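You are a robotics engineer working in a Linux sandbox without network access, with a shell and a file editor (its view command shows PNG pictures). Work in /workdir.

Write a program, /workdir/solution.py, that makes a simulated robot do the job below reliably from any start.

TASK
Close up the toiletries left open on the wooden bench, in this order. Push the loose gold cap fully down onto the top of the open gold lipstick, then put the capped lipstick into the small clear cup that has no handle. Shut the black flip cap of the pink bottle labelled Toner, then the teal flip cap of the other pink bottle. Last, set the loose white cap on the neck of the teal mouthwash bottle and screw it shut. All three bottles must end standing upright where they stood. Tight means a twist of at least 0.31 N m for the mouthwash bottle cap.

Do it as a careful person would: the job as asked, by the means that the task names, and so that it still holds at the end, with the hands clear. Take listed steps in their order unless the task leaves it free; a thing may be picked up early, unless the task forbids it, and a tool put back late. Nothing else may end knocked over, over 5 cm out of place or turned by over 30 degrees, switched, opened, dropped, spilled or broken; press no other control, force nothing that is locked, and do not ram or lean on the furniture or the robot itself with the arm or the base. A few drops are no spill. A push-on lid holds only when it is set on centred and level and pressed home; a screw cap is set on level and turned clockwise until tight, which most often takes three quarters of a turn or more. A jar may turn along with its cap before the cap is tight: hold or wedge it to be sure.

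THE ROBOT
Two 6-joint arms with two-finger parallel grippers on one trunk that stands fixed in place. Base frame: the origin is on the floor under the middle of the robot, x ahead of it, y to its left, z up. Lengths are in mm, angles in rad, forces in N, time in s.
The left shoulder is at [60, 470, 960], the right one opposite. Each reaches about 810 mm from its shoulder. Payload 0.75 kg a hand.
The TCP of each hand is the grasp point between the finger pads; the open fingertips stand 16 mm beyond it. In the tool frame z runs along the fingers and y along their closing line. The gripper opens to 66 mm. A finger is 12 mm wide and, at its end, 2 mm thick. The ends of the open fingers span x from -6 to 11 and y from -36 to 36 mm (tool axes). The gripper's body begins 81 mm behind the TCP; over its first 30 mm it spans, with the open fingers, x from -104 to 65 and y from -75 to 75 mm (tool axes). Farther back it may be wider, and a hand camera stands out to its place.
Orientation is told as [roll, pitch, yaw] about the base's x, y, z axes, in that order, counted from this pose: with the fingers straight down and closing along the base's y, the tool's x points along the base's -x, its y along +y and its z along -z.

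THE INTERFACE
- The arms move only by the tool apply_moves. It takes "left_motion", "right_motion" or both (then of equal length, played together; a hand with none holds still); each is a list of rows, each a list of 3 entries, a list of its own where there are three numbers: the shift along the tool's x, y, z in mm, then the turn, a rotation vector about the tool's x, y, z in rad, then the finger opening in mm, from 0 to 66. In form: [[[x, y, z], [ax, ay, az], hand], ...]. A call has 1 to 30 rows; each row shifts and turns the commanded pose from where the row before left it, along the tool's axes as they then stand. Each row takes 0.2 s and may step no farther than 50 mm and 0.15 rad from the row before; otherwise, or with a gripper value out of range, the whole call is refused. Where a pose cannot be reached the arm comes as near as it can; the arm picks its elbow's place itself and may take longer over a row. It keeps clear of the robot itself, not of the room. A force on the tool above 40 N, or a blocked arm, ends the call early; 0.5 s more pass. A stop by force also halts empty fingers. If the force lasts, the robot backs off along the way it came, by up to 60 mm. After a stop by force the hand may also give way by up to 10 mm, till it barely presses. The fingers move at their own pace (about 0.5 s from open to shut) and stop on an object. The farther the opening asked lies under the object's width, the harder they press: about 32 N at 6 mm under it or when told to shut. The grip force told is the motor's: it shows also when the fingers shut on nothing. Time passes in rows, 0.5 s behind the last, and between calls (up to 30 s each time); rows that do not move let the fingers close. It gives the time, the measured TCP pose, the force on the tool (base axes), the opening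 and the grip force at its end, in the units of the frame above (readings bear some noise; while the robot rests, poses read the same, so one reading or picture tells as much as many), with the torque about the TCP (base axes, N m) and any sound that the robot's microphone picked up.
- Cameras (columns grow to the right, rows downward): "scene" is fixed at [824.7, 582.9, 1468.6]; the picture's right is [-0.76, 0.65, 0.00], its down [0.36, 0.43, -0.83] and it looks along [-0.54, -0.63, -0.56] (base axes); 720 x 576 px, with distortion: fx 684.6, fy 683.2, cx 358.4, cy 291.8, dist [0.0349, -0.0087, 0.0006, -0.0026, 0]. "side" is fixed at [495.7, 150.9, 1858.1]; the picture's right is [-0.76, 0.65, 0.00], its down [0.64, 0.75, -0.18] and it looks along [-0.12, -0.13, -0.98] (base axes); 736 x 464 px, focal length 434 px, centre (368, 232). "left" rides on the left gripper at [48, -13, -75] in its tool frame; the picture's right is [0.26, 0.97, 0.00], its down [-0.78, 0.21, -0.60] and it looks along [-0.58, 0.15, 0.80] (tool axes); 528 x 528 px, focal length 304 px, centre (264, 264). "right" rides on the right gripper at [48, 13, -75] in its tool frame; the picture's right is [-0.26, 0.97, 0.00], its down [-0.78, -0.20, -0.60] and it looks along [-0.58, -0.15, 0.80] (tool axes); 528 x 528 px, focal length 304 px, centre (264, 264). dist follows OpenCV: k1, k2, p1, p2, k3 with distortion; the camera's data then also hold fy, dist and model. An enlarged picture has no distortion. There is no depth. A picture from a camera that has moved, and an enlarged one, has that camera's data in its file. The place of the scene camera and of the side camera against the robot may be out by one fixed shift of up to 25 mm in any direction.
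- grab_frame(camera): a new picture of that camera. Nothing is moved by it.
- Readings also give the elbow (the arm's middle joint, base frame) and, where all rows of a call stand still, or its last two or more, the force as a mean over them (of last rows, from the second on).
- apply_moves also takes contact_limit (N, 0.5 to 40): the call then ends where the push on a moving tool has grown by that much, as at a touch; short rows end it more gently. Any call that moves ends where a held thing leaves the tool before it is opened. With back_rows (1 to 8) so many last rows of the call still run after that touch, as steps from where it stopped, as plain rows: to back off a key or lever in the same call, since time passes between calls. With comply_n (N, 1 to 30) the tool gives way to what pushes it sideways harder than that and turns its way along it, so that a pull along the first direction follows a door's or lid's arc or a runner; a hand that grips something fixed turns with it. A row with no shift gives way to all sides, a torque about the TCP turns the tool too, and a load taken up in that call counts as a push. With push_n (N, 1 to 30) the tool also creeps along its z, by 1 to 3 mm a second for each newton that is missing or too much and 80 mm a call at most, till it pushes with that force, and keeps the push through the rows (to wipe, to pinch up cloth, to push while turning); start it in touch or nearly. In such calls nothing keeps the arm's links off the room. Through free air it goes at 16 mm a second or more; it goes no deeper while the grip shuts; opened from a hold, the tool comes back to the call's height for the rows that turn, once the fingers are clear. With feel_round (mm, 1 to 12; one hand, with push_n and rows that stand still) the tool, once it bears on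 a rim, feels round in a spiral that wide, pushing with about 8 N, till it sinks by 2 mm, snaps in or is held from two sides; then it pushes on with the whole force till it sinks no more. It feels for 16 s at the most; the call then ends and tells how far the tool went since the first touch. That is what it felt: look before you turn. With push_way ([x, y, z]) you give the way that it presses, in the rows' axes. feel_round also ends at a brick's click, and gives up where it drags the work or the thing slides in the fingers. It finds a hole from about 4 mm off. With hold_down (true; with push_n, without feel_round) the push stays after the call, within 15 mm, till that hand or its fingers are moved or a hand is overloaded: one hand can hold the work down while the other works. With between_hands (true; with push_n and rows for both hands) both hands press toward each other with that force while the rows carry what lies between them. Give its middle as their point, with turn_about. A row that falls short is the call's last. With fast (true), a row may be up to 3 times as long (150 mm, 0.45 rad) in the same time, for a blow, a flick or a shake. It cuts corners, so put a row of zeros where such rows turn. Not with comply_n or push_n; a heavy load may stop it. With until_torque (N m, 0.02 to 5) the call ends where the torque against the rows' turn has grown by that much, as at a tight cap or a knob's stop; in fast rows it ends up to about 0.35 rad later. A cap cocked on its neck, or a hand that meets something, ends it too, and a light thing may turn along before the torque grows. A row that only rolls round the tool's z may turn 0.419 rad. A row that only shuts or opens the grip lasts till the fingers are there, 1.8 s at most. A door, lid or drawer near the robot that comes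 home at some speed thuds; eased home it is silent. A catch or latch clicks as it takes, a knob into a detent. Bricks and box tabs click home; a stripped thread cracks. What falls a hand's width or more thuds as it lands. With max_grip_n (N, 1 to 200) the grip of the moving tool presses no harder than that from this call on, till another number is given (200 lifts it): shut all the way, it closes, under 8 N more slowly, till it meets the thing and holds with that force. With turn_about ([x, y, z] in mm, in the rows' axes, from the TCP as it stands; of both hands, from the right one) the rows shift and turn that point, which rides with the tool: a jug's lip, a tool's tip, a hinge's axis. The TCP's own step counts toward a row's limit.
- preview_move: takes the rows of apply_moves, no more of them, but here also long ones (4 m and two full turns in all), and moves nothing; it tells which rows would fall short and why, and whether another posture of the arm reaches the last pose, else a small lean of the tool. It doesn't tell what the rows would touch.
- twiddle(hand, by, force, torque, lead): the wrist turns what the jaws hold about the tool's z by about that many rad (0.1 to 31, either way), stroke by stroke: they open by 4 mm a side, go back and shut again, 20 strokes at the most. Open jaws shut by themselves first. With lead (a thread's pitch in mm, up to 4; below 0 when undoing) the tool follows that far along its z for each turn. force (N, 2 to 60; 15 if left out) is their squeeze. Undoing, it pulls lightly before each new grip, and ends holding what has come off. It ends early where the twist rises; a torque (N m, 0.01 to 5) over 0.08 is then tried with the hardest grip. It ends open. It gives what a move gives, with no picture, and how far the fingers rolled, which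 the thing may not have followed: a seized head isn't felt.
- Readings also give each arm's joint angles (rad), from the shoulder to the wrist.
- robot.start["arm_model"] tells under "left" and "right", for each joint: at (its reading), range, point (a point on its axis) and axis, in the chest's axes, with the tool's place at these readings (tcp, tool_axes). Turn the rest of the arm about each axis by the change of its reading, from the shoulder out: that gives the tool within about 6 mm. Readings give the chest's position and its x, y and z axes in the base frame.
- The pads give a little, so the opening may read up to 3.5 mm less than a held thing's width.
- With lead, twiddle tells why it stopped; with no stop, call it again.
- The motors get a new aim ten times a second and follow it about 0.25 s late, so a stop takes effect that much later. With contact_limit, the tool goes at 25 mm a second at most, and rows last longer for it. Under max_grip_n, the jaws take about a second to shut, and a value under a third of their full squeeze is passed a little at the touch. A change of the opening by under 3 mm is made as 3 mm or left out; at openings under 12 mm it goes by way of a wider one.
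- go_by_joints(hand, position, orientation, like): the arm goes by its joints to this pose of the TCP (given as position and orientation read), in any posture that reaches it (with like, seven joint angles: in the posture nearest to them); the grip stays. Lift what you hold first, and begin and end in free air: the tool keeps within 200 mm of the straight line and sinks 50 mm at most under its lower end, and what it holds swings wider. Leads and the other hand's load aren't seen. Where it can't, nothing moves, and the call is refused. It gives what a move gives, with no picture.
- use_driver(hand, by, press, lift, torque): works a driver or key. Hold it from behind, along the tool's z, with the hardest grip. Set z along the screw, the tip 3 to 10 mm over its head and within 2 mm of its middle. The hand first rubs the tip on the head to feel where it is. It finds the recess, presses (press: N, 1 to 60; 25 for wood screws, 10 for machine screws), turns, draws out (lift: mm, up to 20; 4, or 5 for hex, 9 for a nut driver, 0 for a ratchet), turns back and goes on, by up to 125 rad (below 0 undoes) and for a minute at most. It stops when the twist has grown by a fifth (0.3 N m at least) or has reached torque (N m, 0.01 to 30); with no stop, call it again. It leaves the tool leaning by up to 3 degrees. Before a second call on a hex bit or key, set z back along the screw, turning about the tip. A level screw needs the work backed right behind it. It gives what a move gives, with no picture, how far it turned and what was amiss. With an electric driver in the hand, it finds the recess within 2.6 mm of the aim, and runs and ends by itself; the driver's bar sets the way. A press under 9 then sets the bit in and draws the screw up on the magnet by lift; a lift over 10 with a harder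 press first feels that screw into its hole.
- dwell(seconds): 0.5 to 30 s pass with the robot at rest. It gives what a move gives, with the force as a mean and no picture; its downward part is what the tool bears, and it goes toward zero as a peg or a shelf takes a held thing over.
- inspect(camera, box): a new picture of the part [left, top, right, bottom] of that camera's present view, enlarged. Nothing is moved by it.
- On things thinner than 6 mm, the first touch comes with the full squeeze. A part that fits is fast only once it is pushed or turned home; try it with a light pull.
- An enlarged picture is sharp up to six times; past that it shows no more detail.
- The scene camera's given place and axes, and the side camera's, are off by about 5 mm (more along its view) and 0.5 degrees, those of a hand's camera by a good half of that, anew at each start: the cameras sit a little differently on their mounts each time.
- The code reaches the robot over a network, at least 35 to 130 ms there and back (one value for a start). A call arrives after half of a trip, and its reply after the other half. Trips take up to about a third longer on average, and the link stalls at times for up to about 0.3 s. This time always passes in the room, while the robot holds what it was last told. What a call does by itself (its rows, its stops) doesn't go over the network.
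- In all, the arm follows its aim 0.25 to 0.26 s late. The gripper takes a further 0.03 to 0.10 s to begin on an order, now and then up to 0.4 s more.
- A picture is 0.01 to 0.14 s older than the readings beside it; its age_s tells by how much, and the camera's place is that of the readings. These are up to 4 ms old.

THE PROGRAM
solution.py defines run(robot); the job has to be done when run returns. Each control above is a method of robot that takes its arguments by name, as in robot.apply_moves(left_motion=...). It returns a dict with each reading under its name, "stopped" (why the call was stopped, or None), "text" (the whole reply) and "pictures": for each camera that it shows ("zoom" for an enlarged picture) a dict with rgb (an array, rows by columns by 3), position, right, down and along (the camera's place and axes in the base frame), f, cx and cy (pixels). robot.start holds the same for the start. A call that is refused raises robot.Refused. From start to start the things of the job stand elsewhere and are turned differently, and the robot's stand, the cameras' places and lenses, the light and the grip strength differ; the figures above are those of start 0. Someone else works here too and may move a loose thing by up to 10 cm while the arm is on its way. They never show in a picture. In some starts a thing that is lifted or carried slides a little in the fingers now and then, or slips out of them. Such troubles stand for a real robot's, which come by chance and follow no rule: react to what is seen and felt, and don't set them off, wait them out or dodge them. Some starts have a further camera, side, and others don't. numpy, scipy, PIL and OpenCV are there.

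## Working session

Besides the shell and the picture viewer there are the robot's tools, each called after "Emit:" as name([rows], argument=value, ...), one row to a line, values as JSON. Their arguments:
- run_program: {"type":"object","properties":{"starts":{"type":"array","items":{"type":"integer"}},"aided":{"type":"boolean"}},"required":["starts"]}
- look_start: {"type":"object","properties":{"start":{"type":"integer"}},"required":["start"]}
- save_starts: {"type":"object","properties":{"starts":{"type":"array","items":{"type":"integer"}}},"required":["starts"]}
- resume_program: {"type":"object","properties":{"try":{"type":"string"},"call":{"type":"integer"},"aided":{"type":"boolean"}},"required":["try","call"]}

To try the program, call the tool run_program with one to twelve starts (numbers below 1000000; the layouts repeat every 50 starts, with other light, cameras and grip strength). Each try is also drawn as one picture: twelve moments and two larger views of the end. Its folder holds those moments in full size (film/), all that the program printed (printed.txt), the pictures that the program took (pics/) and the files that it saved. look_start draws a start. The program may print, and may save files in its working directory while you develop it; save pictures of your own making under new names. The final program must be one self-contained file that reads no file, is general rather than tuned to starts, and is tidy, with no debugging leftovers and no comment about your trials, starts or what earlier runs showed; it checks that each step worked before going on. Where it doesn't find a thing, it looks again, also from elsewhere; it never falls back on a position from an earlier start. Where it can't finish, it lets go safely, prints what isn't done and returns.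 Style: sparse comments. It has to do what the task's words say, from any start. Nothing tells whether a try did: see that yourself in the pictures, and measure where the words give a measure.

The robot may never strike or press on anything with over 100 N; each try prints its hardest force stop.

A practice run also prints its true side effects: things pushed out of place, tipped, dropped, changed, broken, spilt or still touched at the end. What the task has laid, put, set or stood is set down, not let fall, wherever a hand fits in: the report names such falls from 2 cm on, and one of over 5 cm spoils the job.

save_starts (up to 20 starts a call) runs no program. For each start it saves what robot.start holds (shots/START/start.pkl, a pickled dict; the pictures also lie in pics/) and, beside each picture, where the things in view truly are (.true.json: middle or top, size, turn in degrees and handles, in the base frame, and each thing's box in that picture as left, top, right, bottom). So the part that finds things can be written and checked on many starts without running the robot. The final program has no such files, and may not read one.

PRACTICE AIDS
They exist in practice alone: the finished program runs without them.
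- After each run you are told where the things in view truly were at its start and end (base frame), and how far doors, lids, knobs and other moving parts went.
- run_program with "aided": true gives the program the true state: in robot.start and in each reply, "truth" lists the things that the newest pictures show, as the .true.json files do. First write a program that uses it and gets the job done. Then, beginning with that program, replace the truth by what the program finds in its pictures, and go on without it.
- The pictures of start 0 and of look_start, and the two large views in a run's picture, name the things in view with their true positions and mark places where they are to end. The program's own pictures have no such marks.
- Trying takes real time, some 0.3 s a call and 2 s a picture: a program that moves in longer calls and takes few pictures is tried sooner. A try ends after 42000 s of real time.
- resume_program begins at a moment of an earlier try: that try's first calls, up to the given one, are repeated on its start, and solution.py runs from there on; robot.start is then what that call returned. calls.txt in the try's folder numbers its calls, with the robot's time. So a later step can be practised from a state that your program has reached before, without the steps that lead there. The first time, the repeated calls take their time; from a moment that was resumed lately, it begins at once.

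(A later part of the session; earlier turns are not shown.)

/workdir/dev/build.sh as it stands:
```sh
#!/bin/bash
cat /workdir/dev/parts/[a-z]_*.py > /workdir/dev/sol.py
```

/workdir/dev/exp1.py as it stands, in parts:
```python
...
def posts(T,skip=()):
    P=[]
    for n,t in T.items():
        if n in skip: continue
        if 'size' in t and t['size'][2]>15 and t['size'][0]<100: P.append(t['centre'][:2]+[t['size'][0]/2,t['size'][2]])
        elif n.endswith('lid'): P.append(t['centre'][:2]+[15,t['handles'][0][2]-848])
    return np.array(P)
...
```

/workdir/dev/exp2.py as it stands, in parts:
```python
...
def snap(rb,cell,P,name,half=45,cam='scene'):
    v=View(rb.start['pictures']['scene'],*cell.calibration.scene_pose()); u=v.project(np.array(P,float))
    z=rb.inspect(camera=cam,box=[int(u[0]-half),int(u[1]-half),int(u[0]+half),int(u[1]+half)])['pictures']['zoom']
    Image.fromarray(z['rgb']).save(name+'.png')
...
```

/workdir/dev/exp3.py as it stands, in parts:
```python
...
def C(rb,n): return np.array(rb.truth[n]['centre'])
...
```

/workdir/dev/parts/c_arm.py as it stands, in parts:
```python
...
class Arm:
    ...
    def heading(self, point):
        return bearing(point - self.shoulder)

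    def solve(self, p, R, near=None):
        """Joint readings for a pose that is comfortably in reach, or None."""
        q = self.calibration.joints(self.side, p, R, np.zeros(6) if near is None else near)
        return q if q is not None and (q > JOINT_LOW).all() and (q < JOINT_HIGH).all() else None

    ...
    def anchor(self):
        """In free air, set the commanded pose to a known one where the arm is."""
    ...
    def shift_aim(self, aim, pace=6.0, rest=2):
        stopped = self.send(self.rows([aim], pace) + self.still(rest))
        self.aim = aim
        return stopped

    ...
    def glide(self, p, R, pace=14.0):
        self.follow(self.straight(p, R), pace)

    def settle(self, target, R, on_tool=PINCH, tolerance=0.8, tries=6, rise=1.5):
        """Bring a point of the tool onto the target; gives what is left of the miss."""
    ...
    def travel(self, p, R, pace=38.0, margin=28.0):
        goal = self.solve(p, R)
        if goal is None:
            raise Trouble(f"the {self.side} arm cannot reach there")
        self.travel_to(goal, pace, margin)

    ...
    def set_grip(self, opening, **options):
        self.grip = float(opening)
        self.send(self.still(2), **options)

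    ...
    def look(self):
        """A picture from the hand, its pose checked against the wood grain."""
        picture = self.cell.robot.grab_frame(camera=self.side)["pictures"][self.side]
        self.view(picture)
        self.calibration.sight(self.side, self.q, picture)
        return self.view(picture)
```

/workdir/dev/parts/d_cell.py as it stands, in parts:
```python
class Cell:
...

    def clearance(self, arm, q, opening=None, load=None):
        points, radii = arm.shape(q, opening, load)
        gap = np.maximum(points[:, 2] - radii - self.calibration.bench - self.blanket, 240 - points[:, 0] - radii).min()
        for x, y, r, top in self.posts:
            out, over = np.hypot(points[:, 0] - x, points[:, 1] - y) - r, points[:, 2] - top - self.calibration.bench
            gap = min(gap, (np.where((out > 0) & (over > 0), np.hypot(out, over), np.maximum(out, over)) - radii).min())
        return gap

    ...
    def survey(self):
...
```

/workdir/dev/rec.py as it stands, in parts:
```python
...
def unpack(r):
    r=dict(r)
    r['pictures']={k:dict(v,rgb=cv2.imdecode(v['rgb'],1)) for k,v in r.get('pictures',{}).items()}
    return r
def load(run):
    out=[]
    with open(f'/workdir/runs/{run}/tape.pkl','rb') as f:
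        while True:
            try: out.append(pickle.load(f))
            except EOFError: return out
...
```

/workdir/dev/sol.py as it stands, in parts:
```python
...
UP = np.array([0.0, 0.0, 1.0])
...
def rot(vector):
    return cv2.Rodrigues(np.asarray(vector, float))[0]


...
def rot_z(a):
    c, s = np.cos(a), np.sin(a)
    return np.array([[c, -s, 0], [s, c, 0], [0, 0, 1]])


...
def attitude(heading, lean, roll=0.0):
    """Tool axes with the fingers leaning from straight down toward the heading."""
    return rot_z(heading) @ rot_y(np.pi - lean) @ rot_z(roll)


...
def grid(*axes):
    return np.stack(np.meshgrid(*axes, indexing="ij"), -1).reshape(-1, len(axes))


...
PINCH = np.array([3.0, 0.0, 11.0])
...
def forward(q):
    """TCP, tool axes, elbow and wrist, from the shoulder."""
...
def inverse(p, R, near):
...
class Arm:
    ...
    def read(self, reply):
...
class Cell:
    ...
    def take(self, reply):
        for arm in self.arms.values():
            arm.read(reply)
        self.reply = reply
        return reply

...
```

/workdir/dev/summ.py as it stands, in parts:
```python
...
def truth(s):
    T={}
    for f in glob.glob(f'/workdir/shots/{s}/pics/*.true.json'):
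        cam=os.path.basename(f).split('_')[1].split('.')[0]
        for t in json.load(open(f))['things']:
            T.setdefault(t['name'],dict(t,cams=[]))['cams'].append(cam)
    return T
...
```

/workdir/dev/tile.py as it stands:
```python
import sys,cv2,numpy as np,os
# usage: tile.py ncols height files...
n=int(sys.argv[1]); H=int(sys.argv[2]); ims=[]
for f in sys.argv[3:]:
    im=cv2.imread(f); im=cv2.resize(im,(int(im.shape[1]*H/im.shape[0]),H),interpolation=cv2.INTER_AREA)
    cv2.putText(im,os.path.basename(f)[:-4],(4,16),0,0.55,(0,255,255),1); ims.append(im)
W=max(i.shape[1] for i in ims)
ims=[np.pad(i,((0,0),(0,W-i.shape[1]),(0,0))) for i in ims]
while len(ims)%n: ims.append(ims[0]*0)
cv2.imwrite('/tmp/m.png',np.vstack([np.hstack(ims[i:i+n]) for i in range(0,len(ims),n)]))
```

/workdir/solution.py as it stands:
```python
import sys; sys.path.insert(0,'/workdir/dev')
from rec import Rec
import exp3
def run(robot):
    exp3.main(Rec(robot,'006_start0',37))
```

View /tmp/m2.png

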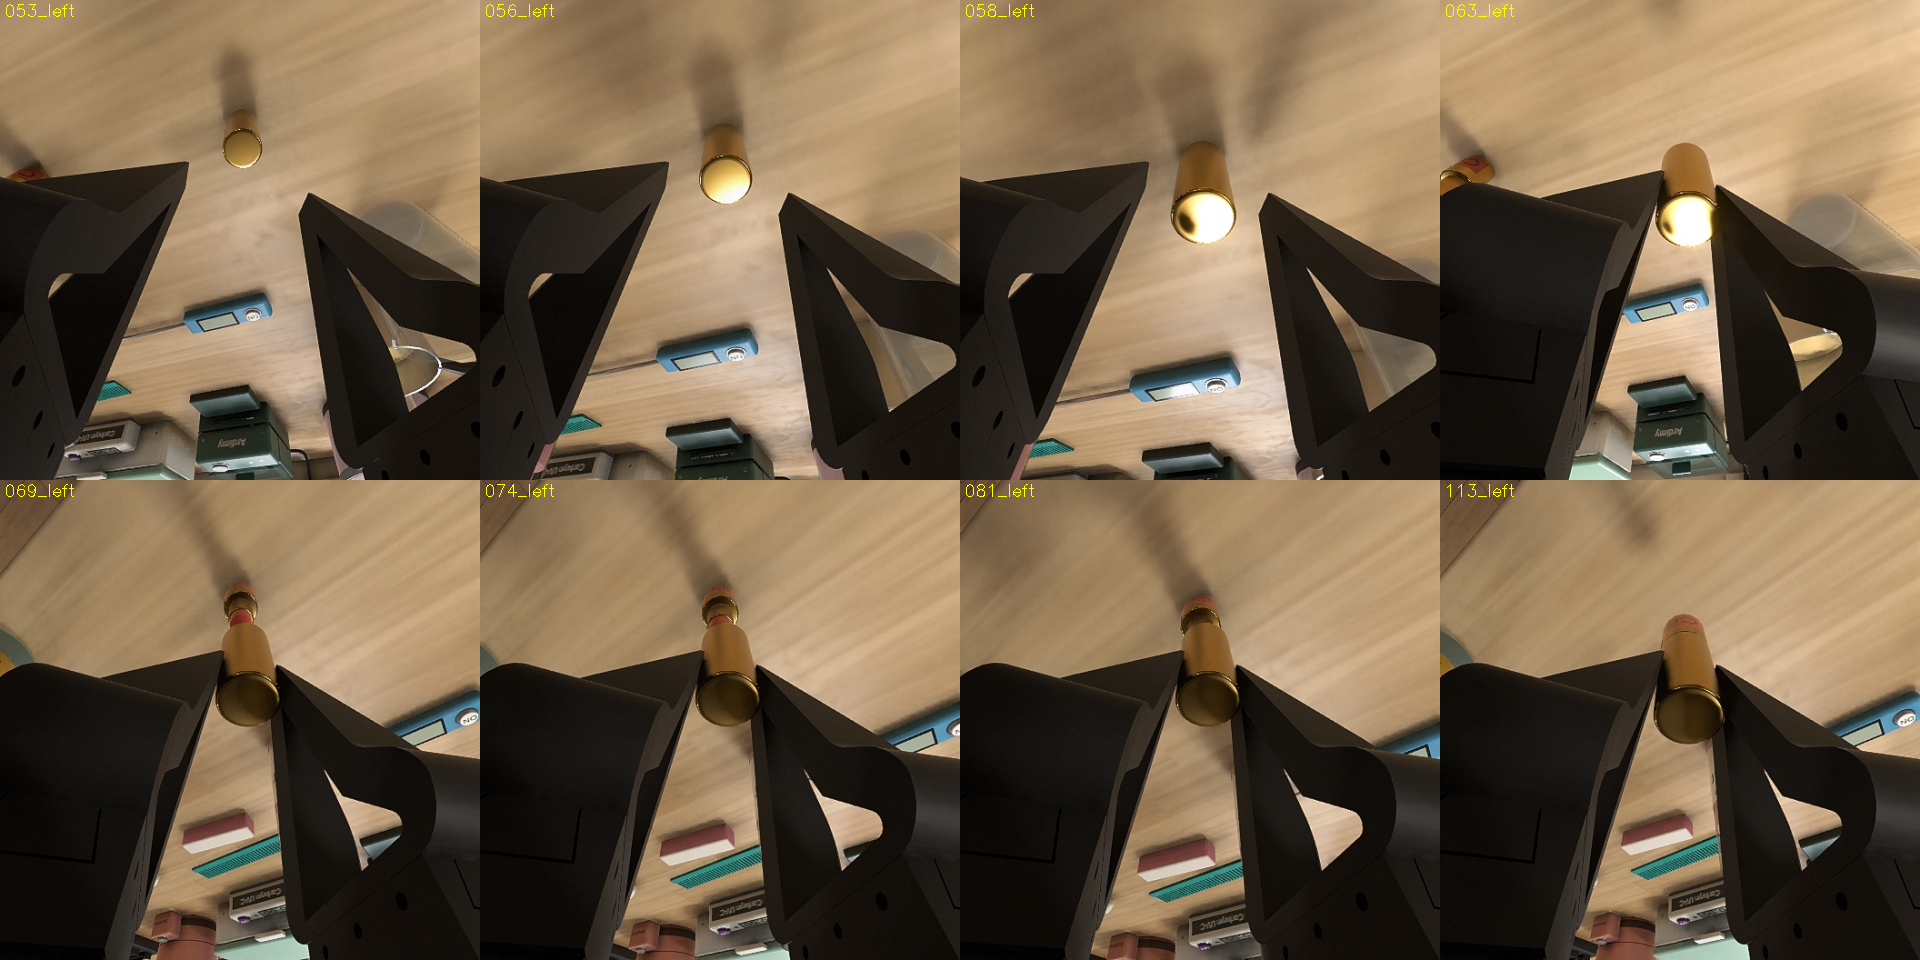

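```bash
cd /workdir/dev; cat > an3.py <<'E'
from sol import *
from rec import *
import sys
np.set_printoptions(precision=1,suppress=True,linewidth=220)
def series(run,side):
    T=load(run); st=unpack(T[0][2])
    class R: start=st
    c=Cell(R); a=c.arms[side]; p,Rr=forward(a.q)[:2]; out=[]; known=False
    for i,(n,kw,r) in enumerate(T):
        if n=='go_by_joints' and kw['hand']==side:
            p=np.array(kw['position'])-a.shoulder; Rr=Rotation.from_euler('xyz',kw['orientation']).as_matrix()*[-1,1,-1]; known=True
        elif n!='apply_moves' or side+'_motion' not in kw: continue
        for s,t,g in kw.get(side+'_motion',[]): p=p+Rr@s; Rr=Rr@rot(t)
        a.read(r); aim=inverse(p,Rr,a.q)
        if known: out.append((i,a.q.copy(),aim,a.force,len(kw.get(side+'_motion',[])),r['stopped']))
    return out
if __name__=='__main__':
    S=series(sys.argv[1],sys.argv[2])
    for (i,q,aim,F,n,st),prev in zip(S[1:],S):
        print(i,n,'daim',((aim-prev[2])*1e3).round().astype(int),'dq',((q-prev[1])*1e3).round().astype(int),'lag',((q-aim)*1e3).round().astype(int),'F',F,st or '')
E
python an3.py 008_start0 left
```

```text
39 2 daim [0 0 0 0 0 0] dq [ 1  0 -1  0  3  0] lag [ 0 11  5  0  2  0] F [ 0.5  0.5 -4.4] 
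40 13 daim [-626  830 -322   -8 -243   18] dq [-623  822 -310   -9 -242   18] lag [ 4  3 18 -1  3  0] F [-14.6   9.5  -3.4] 
42 6 daim [   0   44  103    0 -134    0] dq [  -1   45   82    1 -131   -1] lag [ 3  4 -3  0  6 -1] F [ 3.5 -2.5  5.9] 
44 9 daim [  6  31  43   0 -73   0] dq [  2  28  49  -1 -79   3] lag [-1  2  3 -1 -1  2] F [ 4.1 -2.7  7.4] 
46 2 daim [0 0 0 0 0 0] dq [-1 -1  3  2 -3 -1] lag [-2  1  6  1 -4  0] F [ 2.7 -1.4  7. ] 
48 11 daim [   0 -113 -174    0  246   -9] dq [   0  -76 -162    2  241  -12] lag [-2 38 18  4 -9 -3] F [-2.6  1.4 -8.8] 
50 8 daim [-265  400 -652    0  287    7] dq [-264  372 -661    1  297    6] lag [-1 11  9  4  1 -4] F [-19.9  23.7  -9.8] 
51 8 daim [  6 -43  75   0 -63   0] dq [  4  -4  60  -2 -58   2] lag [-3 51 -7  2  6 -2] F [ 21.6 -24.8   5.6] 
52 2 daim [ 0 -9  3  0  0  0] dq [ 0 -7  5  0 -2  0] lag [-3 53 -5  2  4 -2] F [ 14.7 -17.8   1.4] 
53 2 daim [ 0 -4  0  0  0  0] dq [ 0 -3  0  0  0  0] lag [-3 53 -5  2  4 -1] F [ 13.8 -15.2   0.5] 
56 8 daim [  0  -5  50   0 -45   0] dq [  0  -8  51   0 -44  -1] lag [-2 50 -4  2  5 -2] F [ 20.3 -24.2   5.8] 
57 2 daim [  0  53 -22   0   0   0] dq [ 0 11 -7  0 -1  0] lag [-2  9 11  2  3 -2] F [-12.   14.2  -3.6] 
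60 5 daim [  0 -49  51   0 -32   0] dq [  0  -7  33   0 -28   2] lag [-2 50 -7  2  7  0] F [ 20.3 -23.    5.9] 
63 14 daim [  0  50  34   0 -34   0] dq [  0   3  35   0 -35   0] lag [-2  3 -6  2  7  0] F [-3.1  2.9  5.9] 
66 5 daim [  0   4  26   0 -30   0] dq [  0  -1   2  -1 -15   1] lag [ -2  -1 -30   1  22   0] F [ 10.4 -12.5  20.7] 
67 2 daim [  0   6  17   0 -13   0] dq [  0  15  42  -1 -31   0] lag [-2  7 -5  0  4  0] F [ 4.4 -5.   6.9] 
70 11 daim [  0 -51   0   0 -19   0] dq [  1  -3   2   0 -12   1] lag [-1 54 -2  0 11  1] F [ 2.8 -2.1 -6.1] 
71 2 daim [-5 -5 21  0  0  0] dq [ -2 -11  15   0  -7   1] lag [ 3 48 -8  0  3  2] F [ 17.1 -19.2   1.9] 
74 9 daim [  0  58 -28   0   0   0] dq [ -1  11 -11   2  -3  -1] lag [2 1 8 1 0 0] F [-15.2  18.7   0. ] 
75 2 daim [ 6  0 30  0  0  0] dq [ 1 -1  6 -2  4  1] lag [ -3   0 -16   0   4   2] F [ 7.  -8.7 11.8] 
78 3 daim [0 8 5 2 0 0] dq [ 0 -4 10 -1 -2  0] lag [ -3 -12 -11  -3   2   2] F [ 6.3 -8.5 16.7] 
80 3 daim [0 8 5 3 0 0] dq [ 0 -3  6  1 -5  0] lag [ -3 -23 -10  -5  -2   2] F [ 7.3 -9.8 21.8] 
82 3 daim [0 8 5 2 0 0] dq [ 0  1 -1  0  3  2] lag [ -3 -30 -17  -7   2   4] F [-1.4 -1.4 21.6] 
84 3 daim [ 0  8  5  2 -1  0] dq [-1  1 -2  2  3 -3] lag [ -4 -37 -23  -7   5   0] F [-1.  -1.1 23.9] 
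86 3 daim [ 0  8  5  1 -1  0] dq [-1  1  6  2 -4 -1] lag [ -5 -44 -22  -6   2  -1] F [ 6.2 -9.3 29.5] 
88 4 daim [ 0 10  6  1 -1  0] dq [ 1 10  1 -1 -1  5] lag [ -4 -43 -28  -8   2   4] F [-4.5  2.7 24.7] 
90 9 daim [  0 -49 -32 -11   3   0] dq [ 2  2 -5 -5  6 -4] lag [-2  8  0 -1  5  0] F [-10.   10.    1.3] 
91 18 daim [   0  -61 -190    0  182    0] dq [   1  -13 -192    2  186    0] lag [-1 56 -2  0  9  0] F [-2.6  2.8 -8.7] 
```

```bash
cd /workdir/dev; cat > exp4.py <<'E'
from exp3 import *
def pick(cell,arm,P,opening,leans,turns,rolls,on=PINCH,want=20,rise=(0,40,80)):
    best=None
    for lean,turn,roll in grid(leans,turns,rolls):
        R=attitude(arm.heading(P)+turn,lean,roll-turn*np.cos(lean)*0)
        qs=[arm.solve(P+UP*h-R@on,R) for h in rise]
        if any(q is None for q in qs): continue
        g=min(cell.clearance(arm,q,opening,bench=False) for q in qs)
        sc=min(g,want)-20*abs(lean-leans[0])-1*abs(qs[0][5])-2*abs(qs[0][3])
        if best is None or sc>best[0]: best=sc,g,R,(lean,turn,roll)
    print('pick',best[1],np.array(best[3])); return best[2]
AX=np.array([0,0,11.])
def part1(rb):
    cell=Cell(rb); cell.survey(); print()
    arm=cell.arms['right']; N=('mouthwash bottle cap','mouthwash bottle')
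    arm.anchor(); cell.arms['left'].anchor()
    cap=C(rb,N[0]); bot=C(rb,N[1]); cell.posts=posts(rb.truth,N[:1])
    g=cap*[1,1,0]+UP*(850+9)
    R=pick(cell,arm,g,45,[0,0.1,0.2,0.3],np.arange(-3,3.1,0.5)*0,np.arange(-2.6,2.7,0.2),AX)
    arm.set_grip(45)
    arm.travel(g+70*UP-R@AX,R); arm.look(); st(rb,arm,'over',*N)
    arm.glide(g+25*UP-R@AX,R); print(arm.settle(g+25*UP,R,AX)); arm.look(); st(rb,arm,'near',*N)
    arm.glide(g-R@AX,R,6); print(arm.settle(g,R,AX)); arm.look(); st(rb,arm,'at',*N)
    arm.set_grip(0); arm.look(); st(rb,arm,'shut',*N)
    arm.glide(g+80*UP-R@AX,R); arm.look(); st(rb,arm,'lifted',*N)
    p,Rn=arm.pose; print('cap in tool',Rn.T@(C(rb,N[0])-p))
    R=attitude(arm.heading(bot),0,0); g=bot*[1,1,0]+UP*(850+168+9+8)
    arm.travel(g+35*UP-R@AX,R); arm.look(); arm.glide(g-R@AX,R,6); print(arm.settle(g,R,AX,0.5)); arm.look(); snap(rb,cell,bot+80*UP,'c0'); st(rb,arm,'above',*N)
    for i,d in enumerate((6,12,18)):
        arm.glide(g-d*UP-R@AX,R,3); arm.look(); snap(rb,cell,bot+80*UP,f'c{i+1}'); st(rb,arm,f'down {d}',*N)
    return cell,arm,N,bot
def main(rb):
    cell,arm,N,bot=part1(rb)
    print('MARK',rb.n)
    for i in range(8):
        q=arm.aim+[0,0,0,0,0,0.3]; arm.shift_aim(q,pace=20); snap(rb,cell,bot+80*UP,f't{i}'); st(rb,arm,f'turn {i} M {arm.moment}',*N)
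E
python - <<'E'
s=open('/workdir/dev/parts/d_cell.py').read()
s=s.replace("opening=None, load=None):","opening=None, load=None, bench=True):").replace("        for x, y, r, top in self.posts:","        gap = gap if bench else gap + 25\n        for x, y, r, top in self.posts:")
open('/workdir/dev/parts/d_cell.py','w').write(s)
E
./build.sh; sed -i 's/exp3/exp4/g' ../solution.py
cat > last.sh <<'E'
#!/bin/bash
cd /workdir/runs; d=$(ls -d 0* 1* 2>/dev/null| tail -1); echo $d; sed 's/foot_top_z=//g; s/lipstick/l/g; s/mouthwash bottle/m/g; s/ bottle//g' $d/printed.txt | cut -c1-${1:-280}
E
chmod +x last.sh
```

```text
(no output)
```

Emit:
resume_program(try="006_start0", call=37, aided=true)

```text
start 0: the program ran to its end; ended at 153 s after 47 calls; force stops 0; side effects: mouthwash is still touched; mouthwash/cap is still touched; picture: runs/009_start0/film.png
truly, at the start (base frame, mm): lipstick middle [403.0, 67.0, 884.0], turned -78.0 degrees; rinsing cup middle [539.0, 305.0, 898.0], turned -80.0 degrees; toner bottle lid middle [563.0, 30.0, 1009.0], turned to 100.0 degrees (shut 0.0, open 150.0); cleanser bottle lid middle [496.0, -200.0, 1016.0], turned to 100.0 degrees (shut 0.0, open 150.0); mouthwash bottle middle [332.0, -113.0, 934.0], turned -174.0 degrees; mouthwash bottle cap middle [380.0, -190.0, 858.0], turned 90.0 degrees; lipstick cap middle [420.0, 220.0, 873.0], turned 90.0 degrees; cleanser bottle middle [520.0, -200.0, 924.0], turned 90.0 degrees; toner bottle middle [540.0, 30.0, 921.0], turned -90.0 degrees; bath thermometer power button middle [585.0, 172.0, 865.0], slid to -0.0 (shut 0.0, open 2.0); bath thermometer middle [585.0, 90.0, 857.0], turned -90.0 degrees; nail buffer middle [610.0, -110.0, 861.0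], turned 82.0 degrees
truly, at the end (base frame, mm): lipstick middle [403.0, 67.0, 884.0], turned -78.0 degrees; rinsing cup middle [539.0, 305.0, 898.0], turned -80.0 degrees; toner bottle lid middle [563.0, 30.0, 1009.0], turned to 100.0 degrees (shut 0.0, open 150.0); cleanser bottle lid middle [496.0, -200.0, 1016.0], turned to 100.0 degrees (shut 0.0, open 150.0); mouthwash bottle middle [321.0, -100.0, 936.0], turned 154.0 degrees; mouthwash bottle cap middle [335.0, -116.0, 1008.0], turned -164.0 degrees; cleanser bottle middle [520.0, -200.0, 924.0], turned 90.0 degrees; toner bottle middle [540.0, 30.0, 921.0], turned -90.0 degrees; nail buffer middle [610.0, -110.0, 861.0], turned 82.0 degrees; blusher brush middle [600.0, -340.0, 863.0], turned 95.0 degrees; lipstick cap middle [420.0, 220.0, 873.0], turned 90.0 degrees; bath thermometer middle [585.0, 90.0, 857.0], turned -90.0 degrees; comb middle [690.0, -130.0, 852.0], turned 93.0 degrees; bath thermometer power button middle [585.0, 172.0, 865.0], slid to -0.0 (shut 0.0, open 2.0); foundation brush middle [660.0, -340.0, 860.0], turned 95.0 degrees; bangle middle [620.0, 510.0, 853.0], turned 90.0 degrees
truly, parts that move: toner bottle lid turns from 0 (shut) to 150 (open) degrees: 100 at the start, 100 to 100 on the way, 100 at the end; cleanser bottle lid turns from 0 (shut) to 150 (open) degrees: 100 at the start, 100 to 100 on the way, 100 at the end; bath thermometer power button slides from 0 (shut) to 2 (open) mm: -0 at the start, -0 to -0 on the way, -0 at the end; steriliser box start button slides from 0 (shut) to 2 (open) mm: -0 at the start, -0 to -0 on the way, -0 at the end
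, 1037.0] | mouthwash bottle: c[ 332. -113.  934.] tilt=0 yaw=-174.0 foot_top_z=[850.0, 1018.0]
MARK 68
[70] turn 0 M [-0.45  0.07  0.05] pinch [ 333.03 -114.94 1024.18] lag [ -3. -16. -17.  -4.  -0.  -5.] F [ 9. 10. 25.] op 28.2  mouthwash bottle cap: c[ 339. -111. 1024.] tilt=19 yaw=-41.0 foot_top_z=[1010.0, 1038.0] | mouthwash bottle: c[ 331. -114.  934.] tilt=0 yaw=179.0 foot_top_z=[850.0, 1018.0]
[72] turn 1 M [-0.11  0.15  0.04] pinch [ 330.6  -115.12 1024.02] lag [ -2. -18. -14.  -3.   5.  -4.] F [ 1. -1. 18.] op 28.2  mouthwash bottle cap: c[ 338. -112. 1023.] tilt=21 yaw=-58.0 foot_top_z=[1009.0, 1038.0] | mouthwash bottle: c[ 328. -114.  934.] tilt=0 yaw=167.0 foot_top_z=[850.0, 1018.0]
[74] turn 2 M [-0.27  0.26  0.08] pinch [ 329.52 -113.42 1023.7 ] lag [ -0. -18. -12.  -0.   3.  -6.] F [ 4.  4. 22.] op 28.2  mouthwash bottle cap: c[ 337. -112. 1023.] tilt=23 yaw=-76.0 foot_top_z=[1008.0, 1038.0] | mouthwash bottle: c[ 325. -111.  934.] tilt=0 yaw=156.0 foot_top_z=[850.0, 1018.0]
[76] turn 3 M [-0.44  0.12  0.08] pinch [ 331.95 -114.59 1022.66] lag [ -5. -16. -12.  -5.   5.  -9.] F [ 3.  1. 19.] op 28.2  mouthwash bottle cap: c[ 339. -115. 1022.] tilt=27 yaw=-94.0 foot_top_z=[1006.0, 1038.0] | mouthwash bottle: c[ 325. -110.  934.] tilt=0 yaw=154.0 foot_top_z=[850.0, 1018.0]
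[78] turn 4 M [-0.44  0.24  0.1 ] pinch [ 332.4  -113.97 1022.26] lag [ -6. -16. -10.  -3.   3. -10.] F [ 4.  2. 20.] op 27.8  mouthwash bottle cap: c[ 339. -116. 1021.] tilt=30 yaw=-112.0 foot_top_z=[1005.0, 1038.0] | mouthwash bottle: c[ 324. -107.  935.] tilt=2 yaw=154.0 foot_top_z=[849.0, 1020.0]
[80] turn 5 M [0.07 0.14 0.07] pinch [ 332.4  -113.94 1021.68] lag [ -6. -17.  -7.  -4.   5.  -3.] F [ 0. -3. 15.] op 27.8  mouthwash bottle cap: c[ 338. -117. 1021.] tilt=31 yaw=-130.0 foot_top_z=[1005.0, 1037.0] | mouthwash bottle: c[ 323. -104.  935.] tilt=4 yaw=154.0 foot_top_z=[849.0, 1022.0]
[82] turn 6 M [0.26 0.   0.06] pinch [ 332.33 -112.06 1021.25] lag [ -4. -14.  -9.   0.   4.   0.] F [-3. -7. 11.] op 27.8  mouthwash bottle cap: c[ 336. -116. 1020.] tilt=31 yaw=-147.0 foot_top_z=[1004.0, 1037.0] | mouthwash bottle: c[ 324. -101.  936.] tilt=6 yaw=154.0 foot_top_z=[848.0, 1024.0]
[84] turn 7 M [-0.11  0.14  0.06] pinch [ 332.68 -111.34 1008.95] lag [-2.  8. -1. -0.  2.  1.] F [4. 4. 7.] op 27.8  mouthwash bottle cap: c[ 335. -116. 1008.] tilt=30 yaw=-164.0 foot_top_z=[993.0, 1024.0] | mouthwash bottle: c[ 321. -100.  936.] tilt=7 yaw=154.0 foot_top_z=[847.0, 1025.0]
```

```bash
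cd /workdir/dev; ./last.sh; cd ../runs/009*;  python ../../dev/tile.py 6 300 c?.png t?.png; ls pics | grep right.png
```

```text
009_start0
True True True True True True True True True True True True 
pick 14.806238346385655 [ 0.2 -0.  -2. ]
[42] over pinch [ 382.37 -192.58  928.21] lag [-4.  2.  1. -0.  5. -0.] F [-2. -2.  4.] op 45.1  m cap: c[ 380. -190.  858.] tilt=0 yaw=90.0 [850.0, 866.0] | m: c[ 332. -113.  934.] tilt=0 yaw=-174.0 [850.0, 1018.0]
[ 0.58 -0.45  0.42]
[44] near pinch [ 382.43 -189.9   884.41] lag [-4.  1.  0.  4.  2. -8.] F [3. 3. 6.] op 45.1  m cap: c[ 380. -190.  858.] tilt=0 yaw=90.0 [850.0, 866.0] | m: c[ 332. -113.  934.] tilt=0 yaw=-174.0 [850.0, 1018.0]
[ 0.05 -0.47  0.21]
[47] at pinch [ 382.63 -190.53  859.35] lag [ 6.  2. -2.  3.  3.  1.] F [2. 3. 8.] op 44.8  m cap: c[ 380. -190.  858.] tilt=0 yaw=90.0 [850.0, 866.0] | m: c[ 332. -113.  934.] tilt=0 yaw=-174.0 [850.0, 1018.0]
[49] shut pinch [ 383.25 -191.25  859.2 ] lag [ 4.  3. -3.  4.  3. -1.] F [-2. -0.  5.] op 29.8  m cap: c[ 381. -189.  858.] tilt=0 yaw=90.0 [850.0, 866.0] | m: c[ 332. -113.  934.] tilt=0 yaw=-174.0 [850.0, 1018.0]
[51] lifted pinch [ 381.77 -192.21  936.69] lag [-5. 37. 14.  2. -4. -1.] F [ -0.  -1. -10.] op 29.4  m cap: c[ 379. -189.  935.] tilt=1 yaw=90.0 [926.0, 943.0] | m: c[ 332. -113.  934.] tilt=0 yaw=-174.0 [850.0, 1018.0]
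cap in tool [-0.98 -1.48 12.66]
[ 0.4  -0.16 -0.45]
[59] above pinch [ 329.77 -114.53 1035.35] lag [-1. 42. 13. -1.  4.  2.] F [ 1. -0. -7.] op 29.4  m cap: c[ 335. -109. 1035.] tilt=10 yaw=-13.0 [1023.0, 1046.0] | m: c[ 332. -113.  934.] tilt=0 yaw=-174.0 [850.0, 1018.0]
[62] down 6 pinch [ 330.35 -115.14 1029.81] lag [ 4. 37. -2. -2. -1.  0.] F [13. 16.  6.] op 29.4  m cap: c[ 336. -110. 1028.] tilt=10 yaw=-13.0 [1017.0, 1040.0] | m: c[ 332. -113.  934.] tilt=0 yaw=-174.0 [850.0, 1018.0]
[65] down 12 pinch [ 331.99 -115.09 1026.49] lag [ 4. -6. -5. -5. -5.  1.] F [ 6.  9. 16.] op 28.5  m cap: c[ 338. -110. 1025.] tilt=13 yaw=-21.0 [1012.0, 1037.0] | m: c[ 332. -114.  934.] tilt=1 yaw=-174.0 [850.0, 1019.0]
[68] down 18 pinch [ 333.17 -114.12 1025.68] lag [ -2. -17. -20.  -2.  -2.   1.] F [11. 13. 28.] op 28.5  m cap: c[ 338. -109. 1024.] tilt=15 yaw=-22.0 [1011.0, 1037.0] | m: c[ 332. -113.  934.] tilt=0 yaw=-174.0 [850.0, 1018.0]
MARK 68
[70] turn 0 M [-0.45  0.07  0.05] pinch [ 333.03 -114.94 1024.18] lag [ -3. -16. -17.  -4.  -0.  -5.] F [ 9. 10. 25.] op 28.2  m cap: c[ 339. -111. 1024.] tilt=19 yaw=-41.0 [1010.0, 1038.0] | m: c[ 331. -114.  934.] tilt=0 yaw=179.0 [850.0, 1018.0]
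[72] turn 1 M [-0.11  0.15  0.04] pinch [ 330.6  -115.12 1024.02] lag [ -2. -18. -14.  -3.   5.  -4.] F [ 1. -1. 18.] op 28.2  m cap: c[ 338. -112. 1023.] tilt=21 yaw=-58.0 [1009.0, 1038.0] | m: c[ 328. -114.  934.] tilt=0 yaw=167.0 [850.0, 1018.0]
[74] turn 2 M [-0.27  0.26  0.08] pinch [ 329.52 -113.42 1023.7 ] lag [ -0. -18. -12.  -0.   3.  -6.] F [ 4.  4. 22.] op 28.2  m cap: c[ 337. -112. 1023.] tilt=23 yaw=-76.0 [1008.0, 1038.0] | m: c[ 325. -111.  934.] tilt=0 yaw=156.0 [850.0, 1018.0]
[76] turn 3 M [-0.44  0.12  0.08] pinch [ 331.95 -114.59 1022.66] lag [ -5. -16. -12.  -5.   5.  -9.] F [ 3.  1. 19.] op 28.2  m cap: c[ 339. -115. 1022.] tilt=27 yaw=-94.0 [1006.0, 1038.0] | m: c[ 325. -110.  934.] tilt=0 yaw=154.0 [850.0, 1018.0]
[78] turn 4 M [-0.44  0.24  0.1 ] pinch [ 332.4  -113.97 1022.26] lag [ -6. -16. -10.  -3.   3. -10.] F [ 4.  2. 20.] op 27.8  m cap: c[ 339. -116. 1021.] tilt=30 yaw=-112.0 [1005.0, 1038.0] | m: c[ 324. -107.  935.] tilt=2 yaw=154.0 [849.0, 1020.0]
[80] turn 5 M [0.07 0.14 0.07] pinch [ 332.4  -113.94 1021.68] lag [ -6. -17.  -7.  -4.   5.  -3.] F [ 0. -3. 15.] op 27.8  m cap: c[ 338. -117. 1021.] tilt=31 yaw=-130.0 [1005.0, 1037.0] | m: c[ 323. -104.  935.] tilt=4 yaw=154.0 [849.0, 1022.0]
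[82] turn 6 M [0.26 0.   0.06] pinch [ 332.33 -112.06 1021.25] lag [ -4. -14.  -9.   0.   4.   0.] F [-3. -7. 11.] op 27.8  m cap: c[ 336. -116. 1020.] tilt=31 yaw=-147.0 [1004.0, 1037.0] | m: c[ 324. -101.  936.] tilt=6 yaw=154.0 [848.0, 1024.0]
[84] turn 7 M [-0.11  0.14  0.06] pinch [ 332.68 -111.34 1008.95] lag [-2.  8. -1. -0.  2.  1.] F [4. 4. 7.] op 27.8  m cap: c[ 335. -116. 1008.] tilt=30 yaw=-164.0 [993.0, 1024.0] | m: c[ 321. -100.  936.] tilt=7 yaw=154.0 [847.0, 1025.0]
055_right.png
057_right.png
061_right.png
063_right.png
066_right.png
069_right.png
075_right.png
078_right.png
082_right.png
085_right.png
```

```bash
cd /workdir/dev; cat > exp5.py <<'E'
from exp4 import *
def part1(rb):
    cell=Cell(rb); cell.survey(); print()
    arm=cell.arms['right']; L=cell.arms['left']; N=('mouthwash bottle cap','mouthwash bottle')
    arm.anchor(); L.anchor()
    cap=C(rb,N[0]); bot=C(rb,N[1]); cell.posts=posts(rb.truth,N[:1])
    g=cap*[1,1,0]+UP*(850+10)
    R=pick(cell,arm,g,45,[0,0.1,0.2,0.3],[0],np.arange(-2.6,2.7,0.2),PINCH)
    arm.set_grip(45)
    arm.travel(g+70*UP-R@PINCH,R); arm.look()
    arm.glide(g-R@PINCH,R,6); print(arm.settle(g,R)); arm.look(); st(rb,arm,'at',*N)
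    arm.set_grip(0); p,Rn=arm.pose; up=Rn.T@UP; on=Rn.T@(C(rb,N[0])-p); print('cap in tool',on)
    arm.glide(g+80*UP-R@PINCH,R); arm.look(); st(rb,arm,'lifted',*N)
    R=rot_z(arm.heading(bot)-arm.heading(cap))@Rn; g=bot*[1,1,0]+UP*(850+168+8+6)
    arm.travel(g+35*UP-R@on,R); arm.look(); arm.glide(g-R@on,R,6); print(arm.settle(g,R,on,0.5)); arm.look(); snap(rb,cell,bot+80*UP,'c0'); st(rb,arm,'above',*N)
    for i,d in enumerate((6,10,14,18)):
        arm.glide(g-d*UP-R@on,R,3); arm.look(); snap(rb,cell,bot+80*UP,f'c{i+1}'); st(rb,arm,f'down {d}',*N)
    print('MARK',rb.n)
    arm.set_grip(45); st(rb,arm,'open',*N); p,Rn=arm.pose; arm.glide(p+40*UP,Rn); arm.look(); snap(rb,cell,bot+80*UP,'c5'); st(rb,arm,'up',*N)
    bot=C(rb,N[1]); cell.posts=posts(rb.truth,N); h=bot*[1,1,0]+UP*(850+90); on=np.array([3,0,6.])
    best=None
    for lean,turn in grid([1.4,1.25,1.1],np.arange(-0.8,0.81,0.1)):
        R=attitude(L.heading(h)+turn,lean); qs=[L.solve(h-R[:,2]*b-R@on,R) for b in (0,30,60)]
        if any(q is None for q in qs): continue
        gp=min(cell.clearance(L,q,66,bench=False) for q in qs); sc=min(gp,20)-5*abs(turn)+5*lean
        if best is None or sc>best[0]: best=sc,gp,R,(lean,turn)
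    print(best[1],best[3]); R=best[2]; cell.posts=posts(rb.truth)
    L.travel(h-R[:,2]*60-R@on,R); L.look(); print(L.settle(h-R[:,2]*60,R,on)); L.look(); L.glide(h-R[:,2]*25-R@on,R,6); print(L.settle(h-R[:,2]*25,R,on)); L.look()
    L.glide(h-R@on,R,6); print(L.settle(h,R,on)); L.look(); st(rb,L,'around',*N); L.set_grip(0); L.look(); st(rb,L,'held',*N); snap(rb,cell,bot,'c6',100)
    cap=C(rb,N[0]); R=attitude(arm.heading(cap),0,0); g=cap+UP*1
    arm.glide(g+35*UP-R@AX,R); arm.look(); arm.glide(g-R@AX,R,6); print(arm.settle(g,R,AX,0.5)); arm.look(); st(rb,arm,'around cap',*N)
    print('MARK',rb.n)
    return cell,arm,L,N,bot
def main(rb):
    cell,arm,L,N,bot=part1(rb)
    for i in range(4):
        r=cell.take(rb.twiddle(hand='right',by=3.0,force=20,torque=0.4,lead=3)); print(r['text'][:400]); snap(rb,cell,bot+80*UP,f't{i}'); st(rb,arm,f'turn {i} M {arm.moment}',*N)
    print([k for k in r if 'left' not in k],rb.truth[N[0]])
E
sed -i 's/exp4/exp5/g' ../solution.py
```

```text
(no output)
```

Emit:
resume_program(try="006_start0", call=37, aided=true)

```text
start 0: the program crashed; ended at 156 s after 50 calls; force stops 0; side effects: mouthwash is still touched; picture: runs/010_start0/film.png
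truly, at the start (base frame, mm): lipstick middle [403.0, 67.0, 884.0], turned -78.0 degrees; rinsing cup middle [539.0, 305.0, 898.0], turned -80.0 degrees; toner bottle lid middle [563.0, 30.0, 1009.0], turned to 100.0 degrees (shut 0.0, open 150.0); cleanser bottle lid middle [496.0, -200.0, 1016.0], turned to 100.0 degrees (shut 0.0, open 150.0); mouthwash bottle middle [332.0, -113.0, 934.0], turned -174.0 degrees; mouthwash bottle cap middle [380.0, -190.0, 858.0], turned 90.0 degrees; lipstick cap middle [420.0, 220.0, 873.0], turned 90.0 degrees; cleanser bottle middle [520.0, -200.0, 924.0], turned 90.0 degrees; toner bottle middle [540.0, 30.0, 921.0], turned -90.0 degrees; bath thermometer power button middle [585.0, 172.0, 865.0], slid to -0.0 (shut 0.0, open 2.0); bath thermometer middle [585.0, 90.0, 857.0], turned -90.0 degrees; nail buffer middle [610.0, -110.0, 861.0], turned 82.0 degrees
truly, at the end (base frame, mm): lipstick middle [403.0, 67.0, 884.0], turned -78.0 degrees; rinsing cup middle [539.0, 305.0, 898.0], turned -80.0 degrees; toner bottle lid middle [563.0, 30.0, 1009.0], turned to 100.0 degrees (shut 0.0, open 150.0); cleanser bottle lid middle [496.0, -200.0, 1016.0], turned to 100.0 degrees (shut 0.0, open 150.0); mouthwash bottle middle [334.0, -112.0, 934.0], turned -173.0 degrees; mouthwash bottle cap middle [345.0, 80.0, 865.0], turned 129.0 degrees; cleanser bottle middle [520.0, -200.0, 924.0], turned 90.0 degrees; toner bottle middle [540.0, 30.0, 921.0], turned -90.0 degrees; nail buffer middle [610.0, -110.0, 861.0], turned 82.0 degrees; lipstick cap middle [420.0, 220.0, 873.0], turned 90.0 degrees; blusher brush middle [600.0, -340.0, 863.0], turned 95.0 degrees; bath thermometer middle [585.0, 90.0, 857.0], turned -90.0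 degrees; comb middle [690.0, -130.0, 852.0], turned 93.0 degrees; bath thermometer power button middle [585.0, 172.0, 865.0], slid to -0.0 (shut 0.0, open 2.0); foundation brush middle [660.0, -340.0, 860.0], turned 95.0 degrees
truly, parts that move: toner bottle lid turns from 0 (shut) to 150 (open) degrees: 100 at the start, 100 to 100 on the way, 100 at the end; cleanser bottle lid turns from 0 (shut) to 150 (open) degrees: 100 at the start, 100 to 100 on the way, 100 at the end; bath thermometer power button slides from 0 (shut) to 2 (open) mm: -0 at the start, -0 to -0 on the way, -0 at the end; steriliser box start button slides from 0 (shut) to 2 (open) mm: -0 at the start, -0 to -0 on the way, -0 at the end
z=[850.0, 1018.0]
[66] down 18 pinch [ 332.21 -112.09 1029.99] lag [ -2. -37. -31.  -4.  -4.   0.] F [ 5.  3. 34.] op 30.4  mouthwash bottle cap: c[ 334. -110. 1026.] tilt=2 yaw=103.0 foot_top_z=[1018.0, 1035.0] | mouthwash bottle: c[ 332. -113.  934.] tilt=0 yaw=-174.0 foot_top_z=[850.0, 1018.0]
MARK 66
[67] open pinch [ 329.37 -114.52 1007.36] lag [-1. -5. -9. -3. -2.  0.] F [ 3.  3. 15.] op 46.1  mouthwash bottle cap: c[ 335. -103. 1018.] tilt=65 yaw=128.0 foot_top_z=[996.0, 1040.0] | mouthwash bottle: c[ 331. -115.  935.] tilt=2 yaw=-174.0 foot_top_z=[849.0, 1020.0]
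[70] up pinch [ 328.95 -113.48 1047.74] lag [-0. 40.  8. -0. -2.  3.] F [ 0. -0. -9.] op 45.4 thud mouthwash bottle cap: c[345.  80. 865.] tilt=90 yaw=129.0 foot_top_z=[849.0, 881.0] | mouthwash bottle: c[ 332. -113.  934.] tilt=0 yaw=-174.0 foot_top_z=[850.0, 1018.0]
56.722051949903125 (np.float64(1.4), np.float64(-2.220446049250313e-16))
[ 0.24 -0.22 -0.64]
[-0.66 -0.26  0.3 ]
[-0.26 -0.21  0.72]
[84] around pinch [ 334.38 -117.42  938.5 ] lag [ 3.  7. -4.  4.  8. -1.] F [ 4. -5.  6.] op 65.9  mouthwash bottle cap: c[345.  80. 865.] tilt=90 yaw=129.0 foot_top_z=[849.0, 881.0] | mouthwash bottle: c[ 332. -113.  934.] tilt=0 yaw=-174.0 foot_top_z=[850.0, 1018.0]
[86] held pinch [ 333.65 -117.19  937.85] lag [ 3.  6. -1.  5.  5. -2.] F [ 2. -4.  5.] op 56.0  mouthwash bottle cap: c[345.  80. 865.] tilt=90 yaw=129.0 foot_top_z=[849.0, 881.0] | mouthwash bottle: c[ 334. -112.  934.] tilt=1 yaw=-173.0 foot_top_z=[850.0, 1019.0]
Traceback (most recent call last):
  File "solution.py", line 5, in run
    exp5.main(Rec(robot,'006_start0',37))
    ~~~~~~~~~^^^^^^^^^^^^^^^^^^^^^^^^^^^^
  File "/workdir/dev/exp5.py", line 35, in main
    cell,arm,L,N,bot=part1(rb)
                     ~~~~~^^^^
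  File "/workdir/dev/exp5.py", line 31, in part1
    arm.glide(g+35*UP-R@AX,R); arm.look(); arm.glide(g-R@AX,R,6); print(arm.settle(g,R,AX,0.5)); arm.look(); st(rb,arm,'around cap',*N)
    ~~~~~~~~~^^^^^^^^^^^^^^^^
  File "/workdir/dev/sol.py", line 592, in glide
    self.follow(self.straight(p, R), pace)
                ~~~~~~~~~~~~~^^^^^^
  File "/workdir/dev/sol.py", line 587, in straight
    raise Trouble(f"the {self.side} arm cannot reach there")
sol.Trouble: the right arm cannot reach there
```

```bash
cd /workdir/dev; ./last.sh 500; cd ../runs/010*;  python ../../dev/tile.py 6 300 c?.png t?.png; ls pics | grep 't.png' | xargs
```

```text
010_start0
True True True True True True True True True True True True 
pick 13.802129918079537 [ 0.3  0.  -1.8]
[ 0.39 -0.56 -1.24]
[45] at pinch [ 379.81 -188.45  861.83] lag [ 7. -6. -2.  2.  4.  2.] F [-3. -1. 12.] op 44.8  m cap: c[ 380. -190.  858.] tilt=0 yaw=90.0 [850.0, 866.0] | m: c[ 332. -113.  934.] tilt=0 yaw=-174.0 [850.0, 1018.0]
cap in tool [ 3.39 -0.61 14.12]
[48] lifted pinch [ 379.4  -192.04  938.17] lag [ 2. 34. 16. -3. -5.  2.] F [ -0.   1. -10.] op 30.4  m cap: c[ 381. -191.  934.] tilt=1 yaw=90.0 [926.0, 943.0] | m: c[ 332. -113.  934.] tilt=0 yaw=-174.0 [850.0, 1018.0]
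[0.17 0.12 0.83]
[54] above pinch [ 330.73 -113.87 1034.2 ] lag [-1. 38. -3.  0.  5. -2.] F [11. 14.  6.] op 30.4  m cap: c[ 332. -112. 1030.] tilt=0 yaw=102.0 [1022.0, 1038.0] | m: c[ 332. -113.  934.] tilt=0 yaw=-174.0 [850.0, 1018.0]
[57] down 6 pinch [ 330.89 -113.71 1029.98] lag [ 4. 36. -3. -5.  3.  1.] F [ 9. 14.  4.] op 30.4  m cap: c[ 333. -112. 1026.] tilt=0 yaw=102.0 [1018.0, 1034.0] | m: c[ 332. -113.  934.] tilt=0 yaw=-174.0 [850.0, 1018.0]
[60] down 10 pinch [ 332.5  -112.85 1030.06] lag [ 3. -7. -9. -3. -0.  4.] F [ 2.  4. 15.] op 30.4  m cap: c[ 334. -111. 1026.] tilt=1 yaw=102.0 [1018.0, 1035.0] | m: c[ 333. -113.  934.] tilt=0 yaw=-174.0 [850.0, 1018.0]
[63] down 14 pinch [ 332.27 -112.23 1030.18] lag [ -3. -18. -20.  -3.  -0.   5.] F [ 4.  3. 24.] op 30.4  m cap: c[ 334. -110. 1026.] tilt=2 yaw=102.0 [1018.0, 1035.0] | m: c[ 332. -113.  934.] tilt=0 yaw=-174.0 [850.0, 1018.0]
[66] down 18 pinch [ 332.21 -112.09 1029.99] lag [ -2. -37. -31.  -4.  -4.   0.] F [ 5.  3. 34.] op 30.4  m cap: c[ 334. -110. 1026.] tilt=2 yaw=103.0 [1018.0, 1035.0] | m: c[ 332. -113.  934.] tilt=0 yaw=-174.0 [850.0, 1018.0]
MARK 66
[67] open pinch [ 329.37 -114.52 1007.36] lag [-1. -5. -9. -3. -2.  0.] F [ 3.  3. 15.] op 46.1  m cap: c[ 335. -103. 1018.] tilt=65 yaw=128.0 [996.0, 1040.0] | m: c[ 331. -115.  935.] tilt=2 yaw=-174.0 [849.0, 1020.0]
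[70] up pinch [ 328.95 -113.48 1047.74] lag [-0. 40.  8. -0. -2.  3.] F [ 0. -0. -9.] op 45.4 thud m cap: c[345.  80. 865.] tilt=90 yaw=129.0 [849.0, 881.0] | m: c[ 332. -113.  934.] tilt=0 yaw=-174.0 [850.0, 1018.0]
56.722051949903125 (np.float64(1.4), np.float64(-2.220446049250313e-16))
[ 0.24 -0.22 -0.64]
[-0.66 -0.26  0.3 ]
[-0.26 -0.21  0.72]
[84] around pinch [ 334.38 -117.42  938.5 ] lag [ 3.  7. -4.  4.  8. -1.] F [ 4. -5.  6.] op 65.9  m cap: c[345.  80. 865.] tilt=90 yaw=129.0 [849.0, 881.0] | m: c[ 332. -113.  934.] tilt=0 yaw=-174.0 [850.0, 1018.0]
[86] held pinch [ 333.65 -117.19  937.85] lag [ 3.  6. -1.  5.  5. -2.] F [ 2. -4.  5.] op 56.0  m cap: c[345.  80. 865.] tilt=90 yaw=129.0 [849.0, 881.0] | m: c[ 334. -112.  934.] tilt=1 yaw=-173.0 [850.0, 1019.0]
Traceback (most recent call last):
  File "solution.py", line 5, in run
    exp5.main(Rec(robot,'006_start0',37))
    ~~~~~~~~~^^^^^^^^^^^^^^^^^^^^^^^^^^^^
  File "/workdir/dev/exp5.py", line 35, in main
    cell,arm,L,N,bot=part1(rb)
                     ~~~~~^^^^
  File "/workdir/dev/exp5.py", line 31, in part1
    arm.glide(g+35*UP-R@AX,R); arm.look(); arm.glide(g-R@AX,R,6); print(arm.settle(g,R,AX,0.5)); arm.look(); st(rb,arm,'around cap',*N)
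    ~~~~~~~~~^^^^^^^^^^^^^^^^
  File "/workdir/dev/sol.py", line 592, in glide
    self.follow(self.straight(p, R), pace)
                ~~~~~~~~~~~~~^^^^^^
  File "/workdir/dev/sol.py", line 587, in straight
    raise Trouble(f"the {self.side} arm cannot reach there")
sol.Trouble: the right arm cannot reach there
055_right.png 059_right.png 063_right.png 065_right.png 069_right.png 072_right.png 076_right.png 079_right.png 082_right.png 087_right.png 091_left.png 093_left.png 098_left.png 105_left.png 107_left.png[ WARN:0@0.103] global loadsave.cpp:275 findDecoder imread_('t?.png'): can't open/read file: check file path/integrity
Traceback (most recent call last):
  File "/workdir/runs/010_start0/../../dev/tile.py", line 5, in <module>
    im=cv2.imread(f); im=cv2.resize(im,(int(im.shape[1]*H/im.shape[0]),H),interpolation=cv2.INTER_AREA)
                                            ^^^^^^^^
AttributeError: 'NoneType' object has no attribute 'shape'
```

```bash
cd /workdir/runs/010*;  python ../../dev/tile.py 5 400 c0.png c1.png c2.png c4.png c6.png pics/0{55,69,72,76,91}_*t.png pics/098_left.png pics/107_left.png ../009*/pics/069_right.png pics/063_right.png pics/065_right.png
```

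```text
(no output)
```

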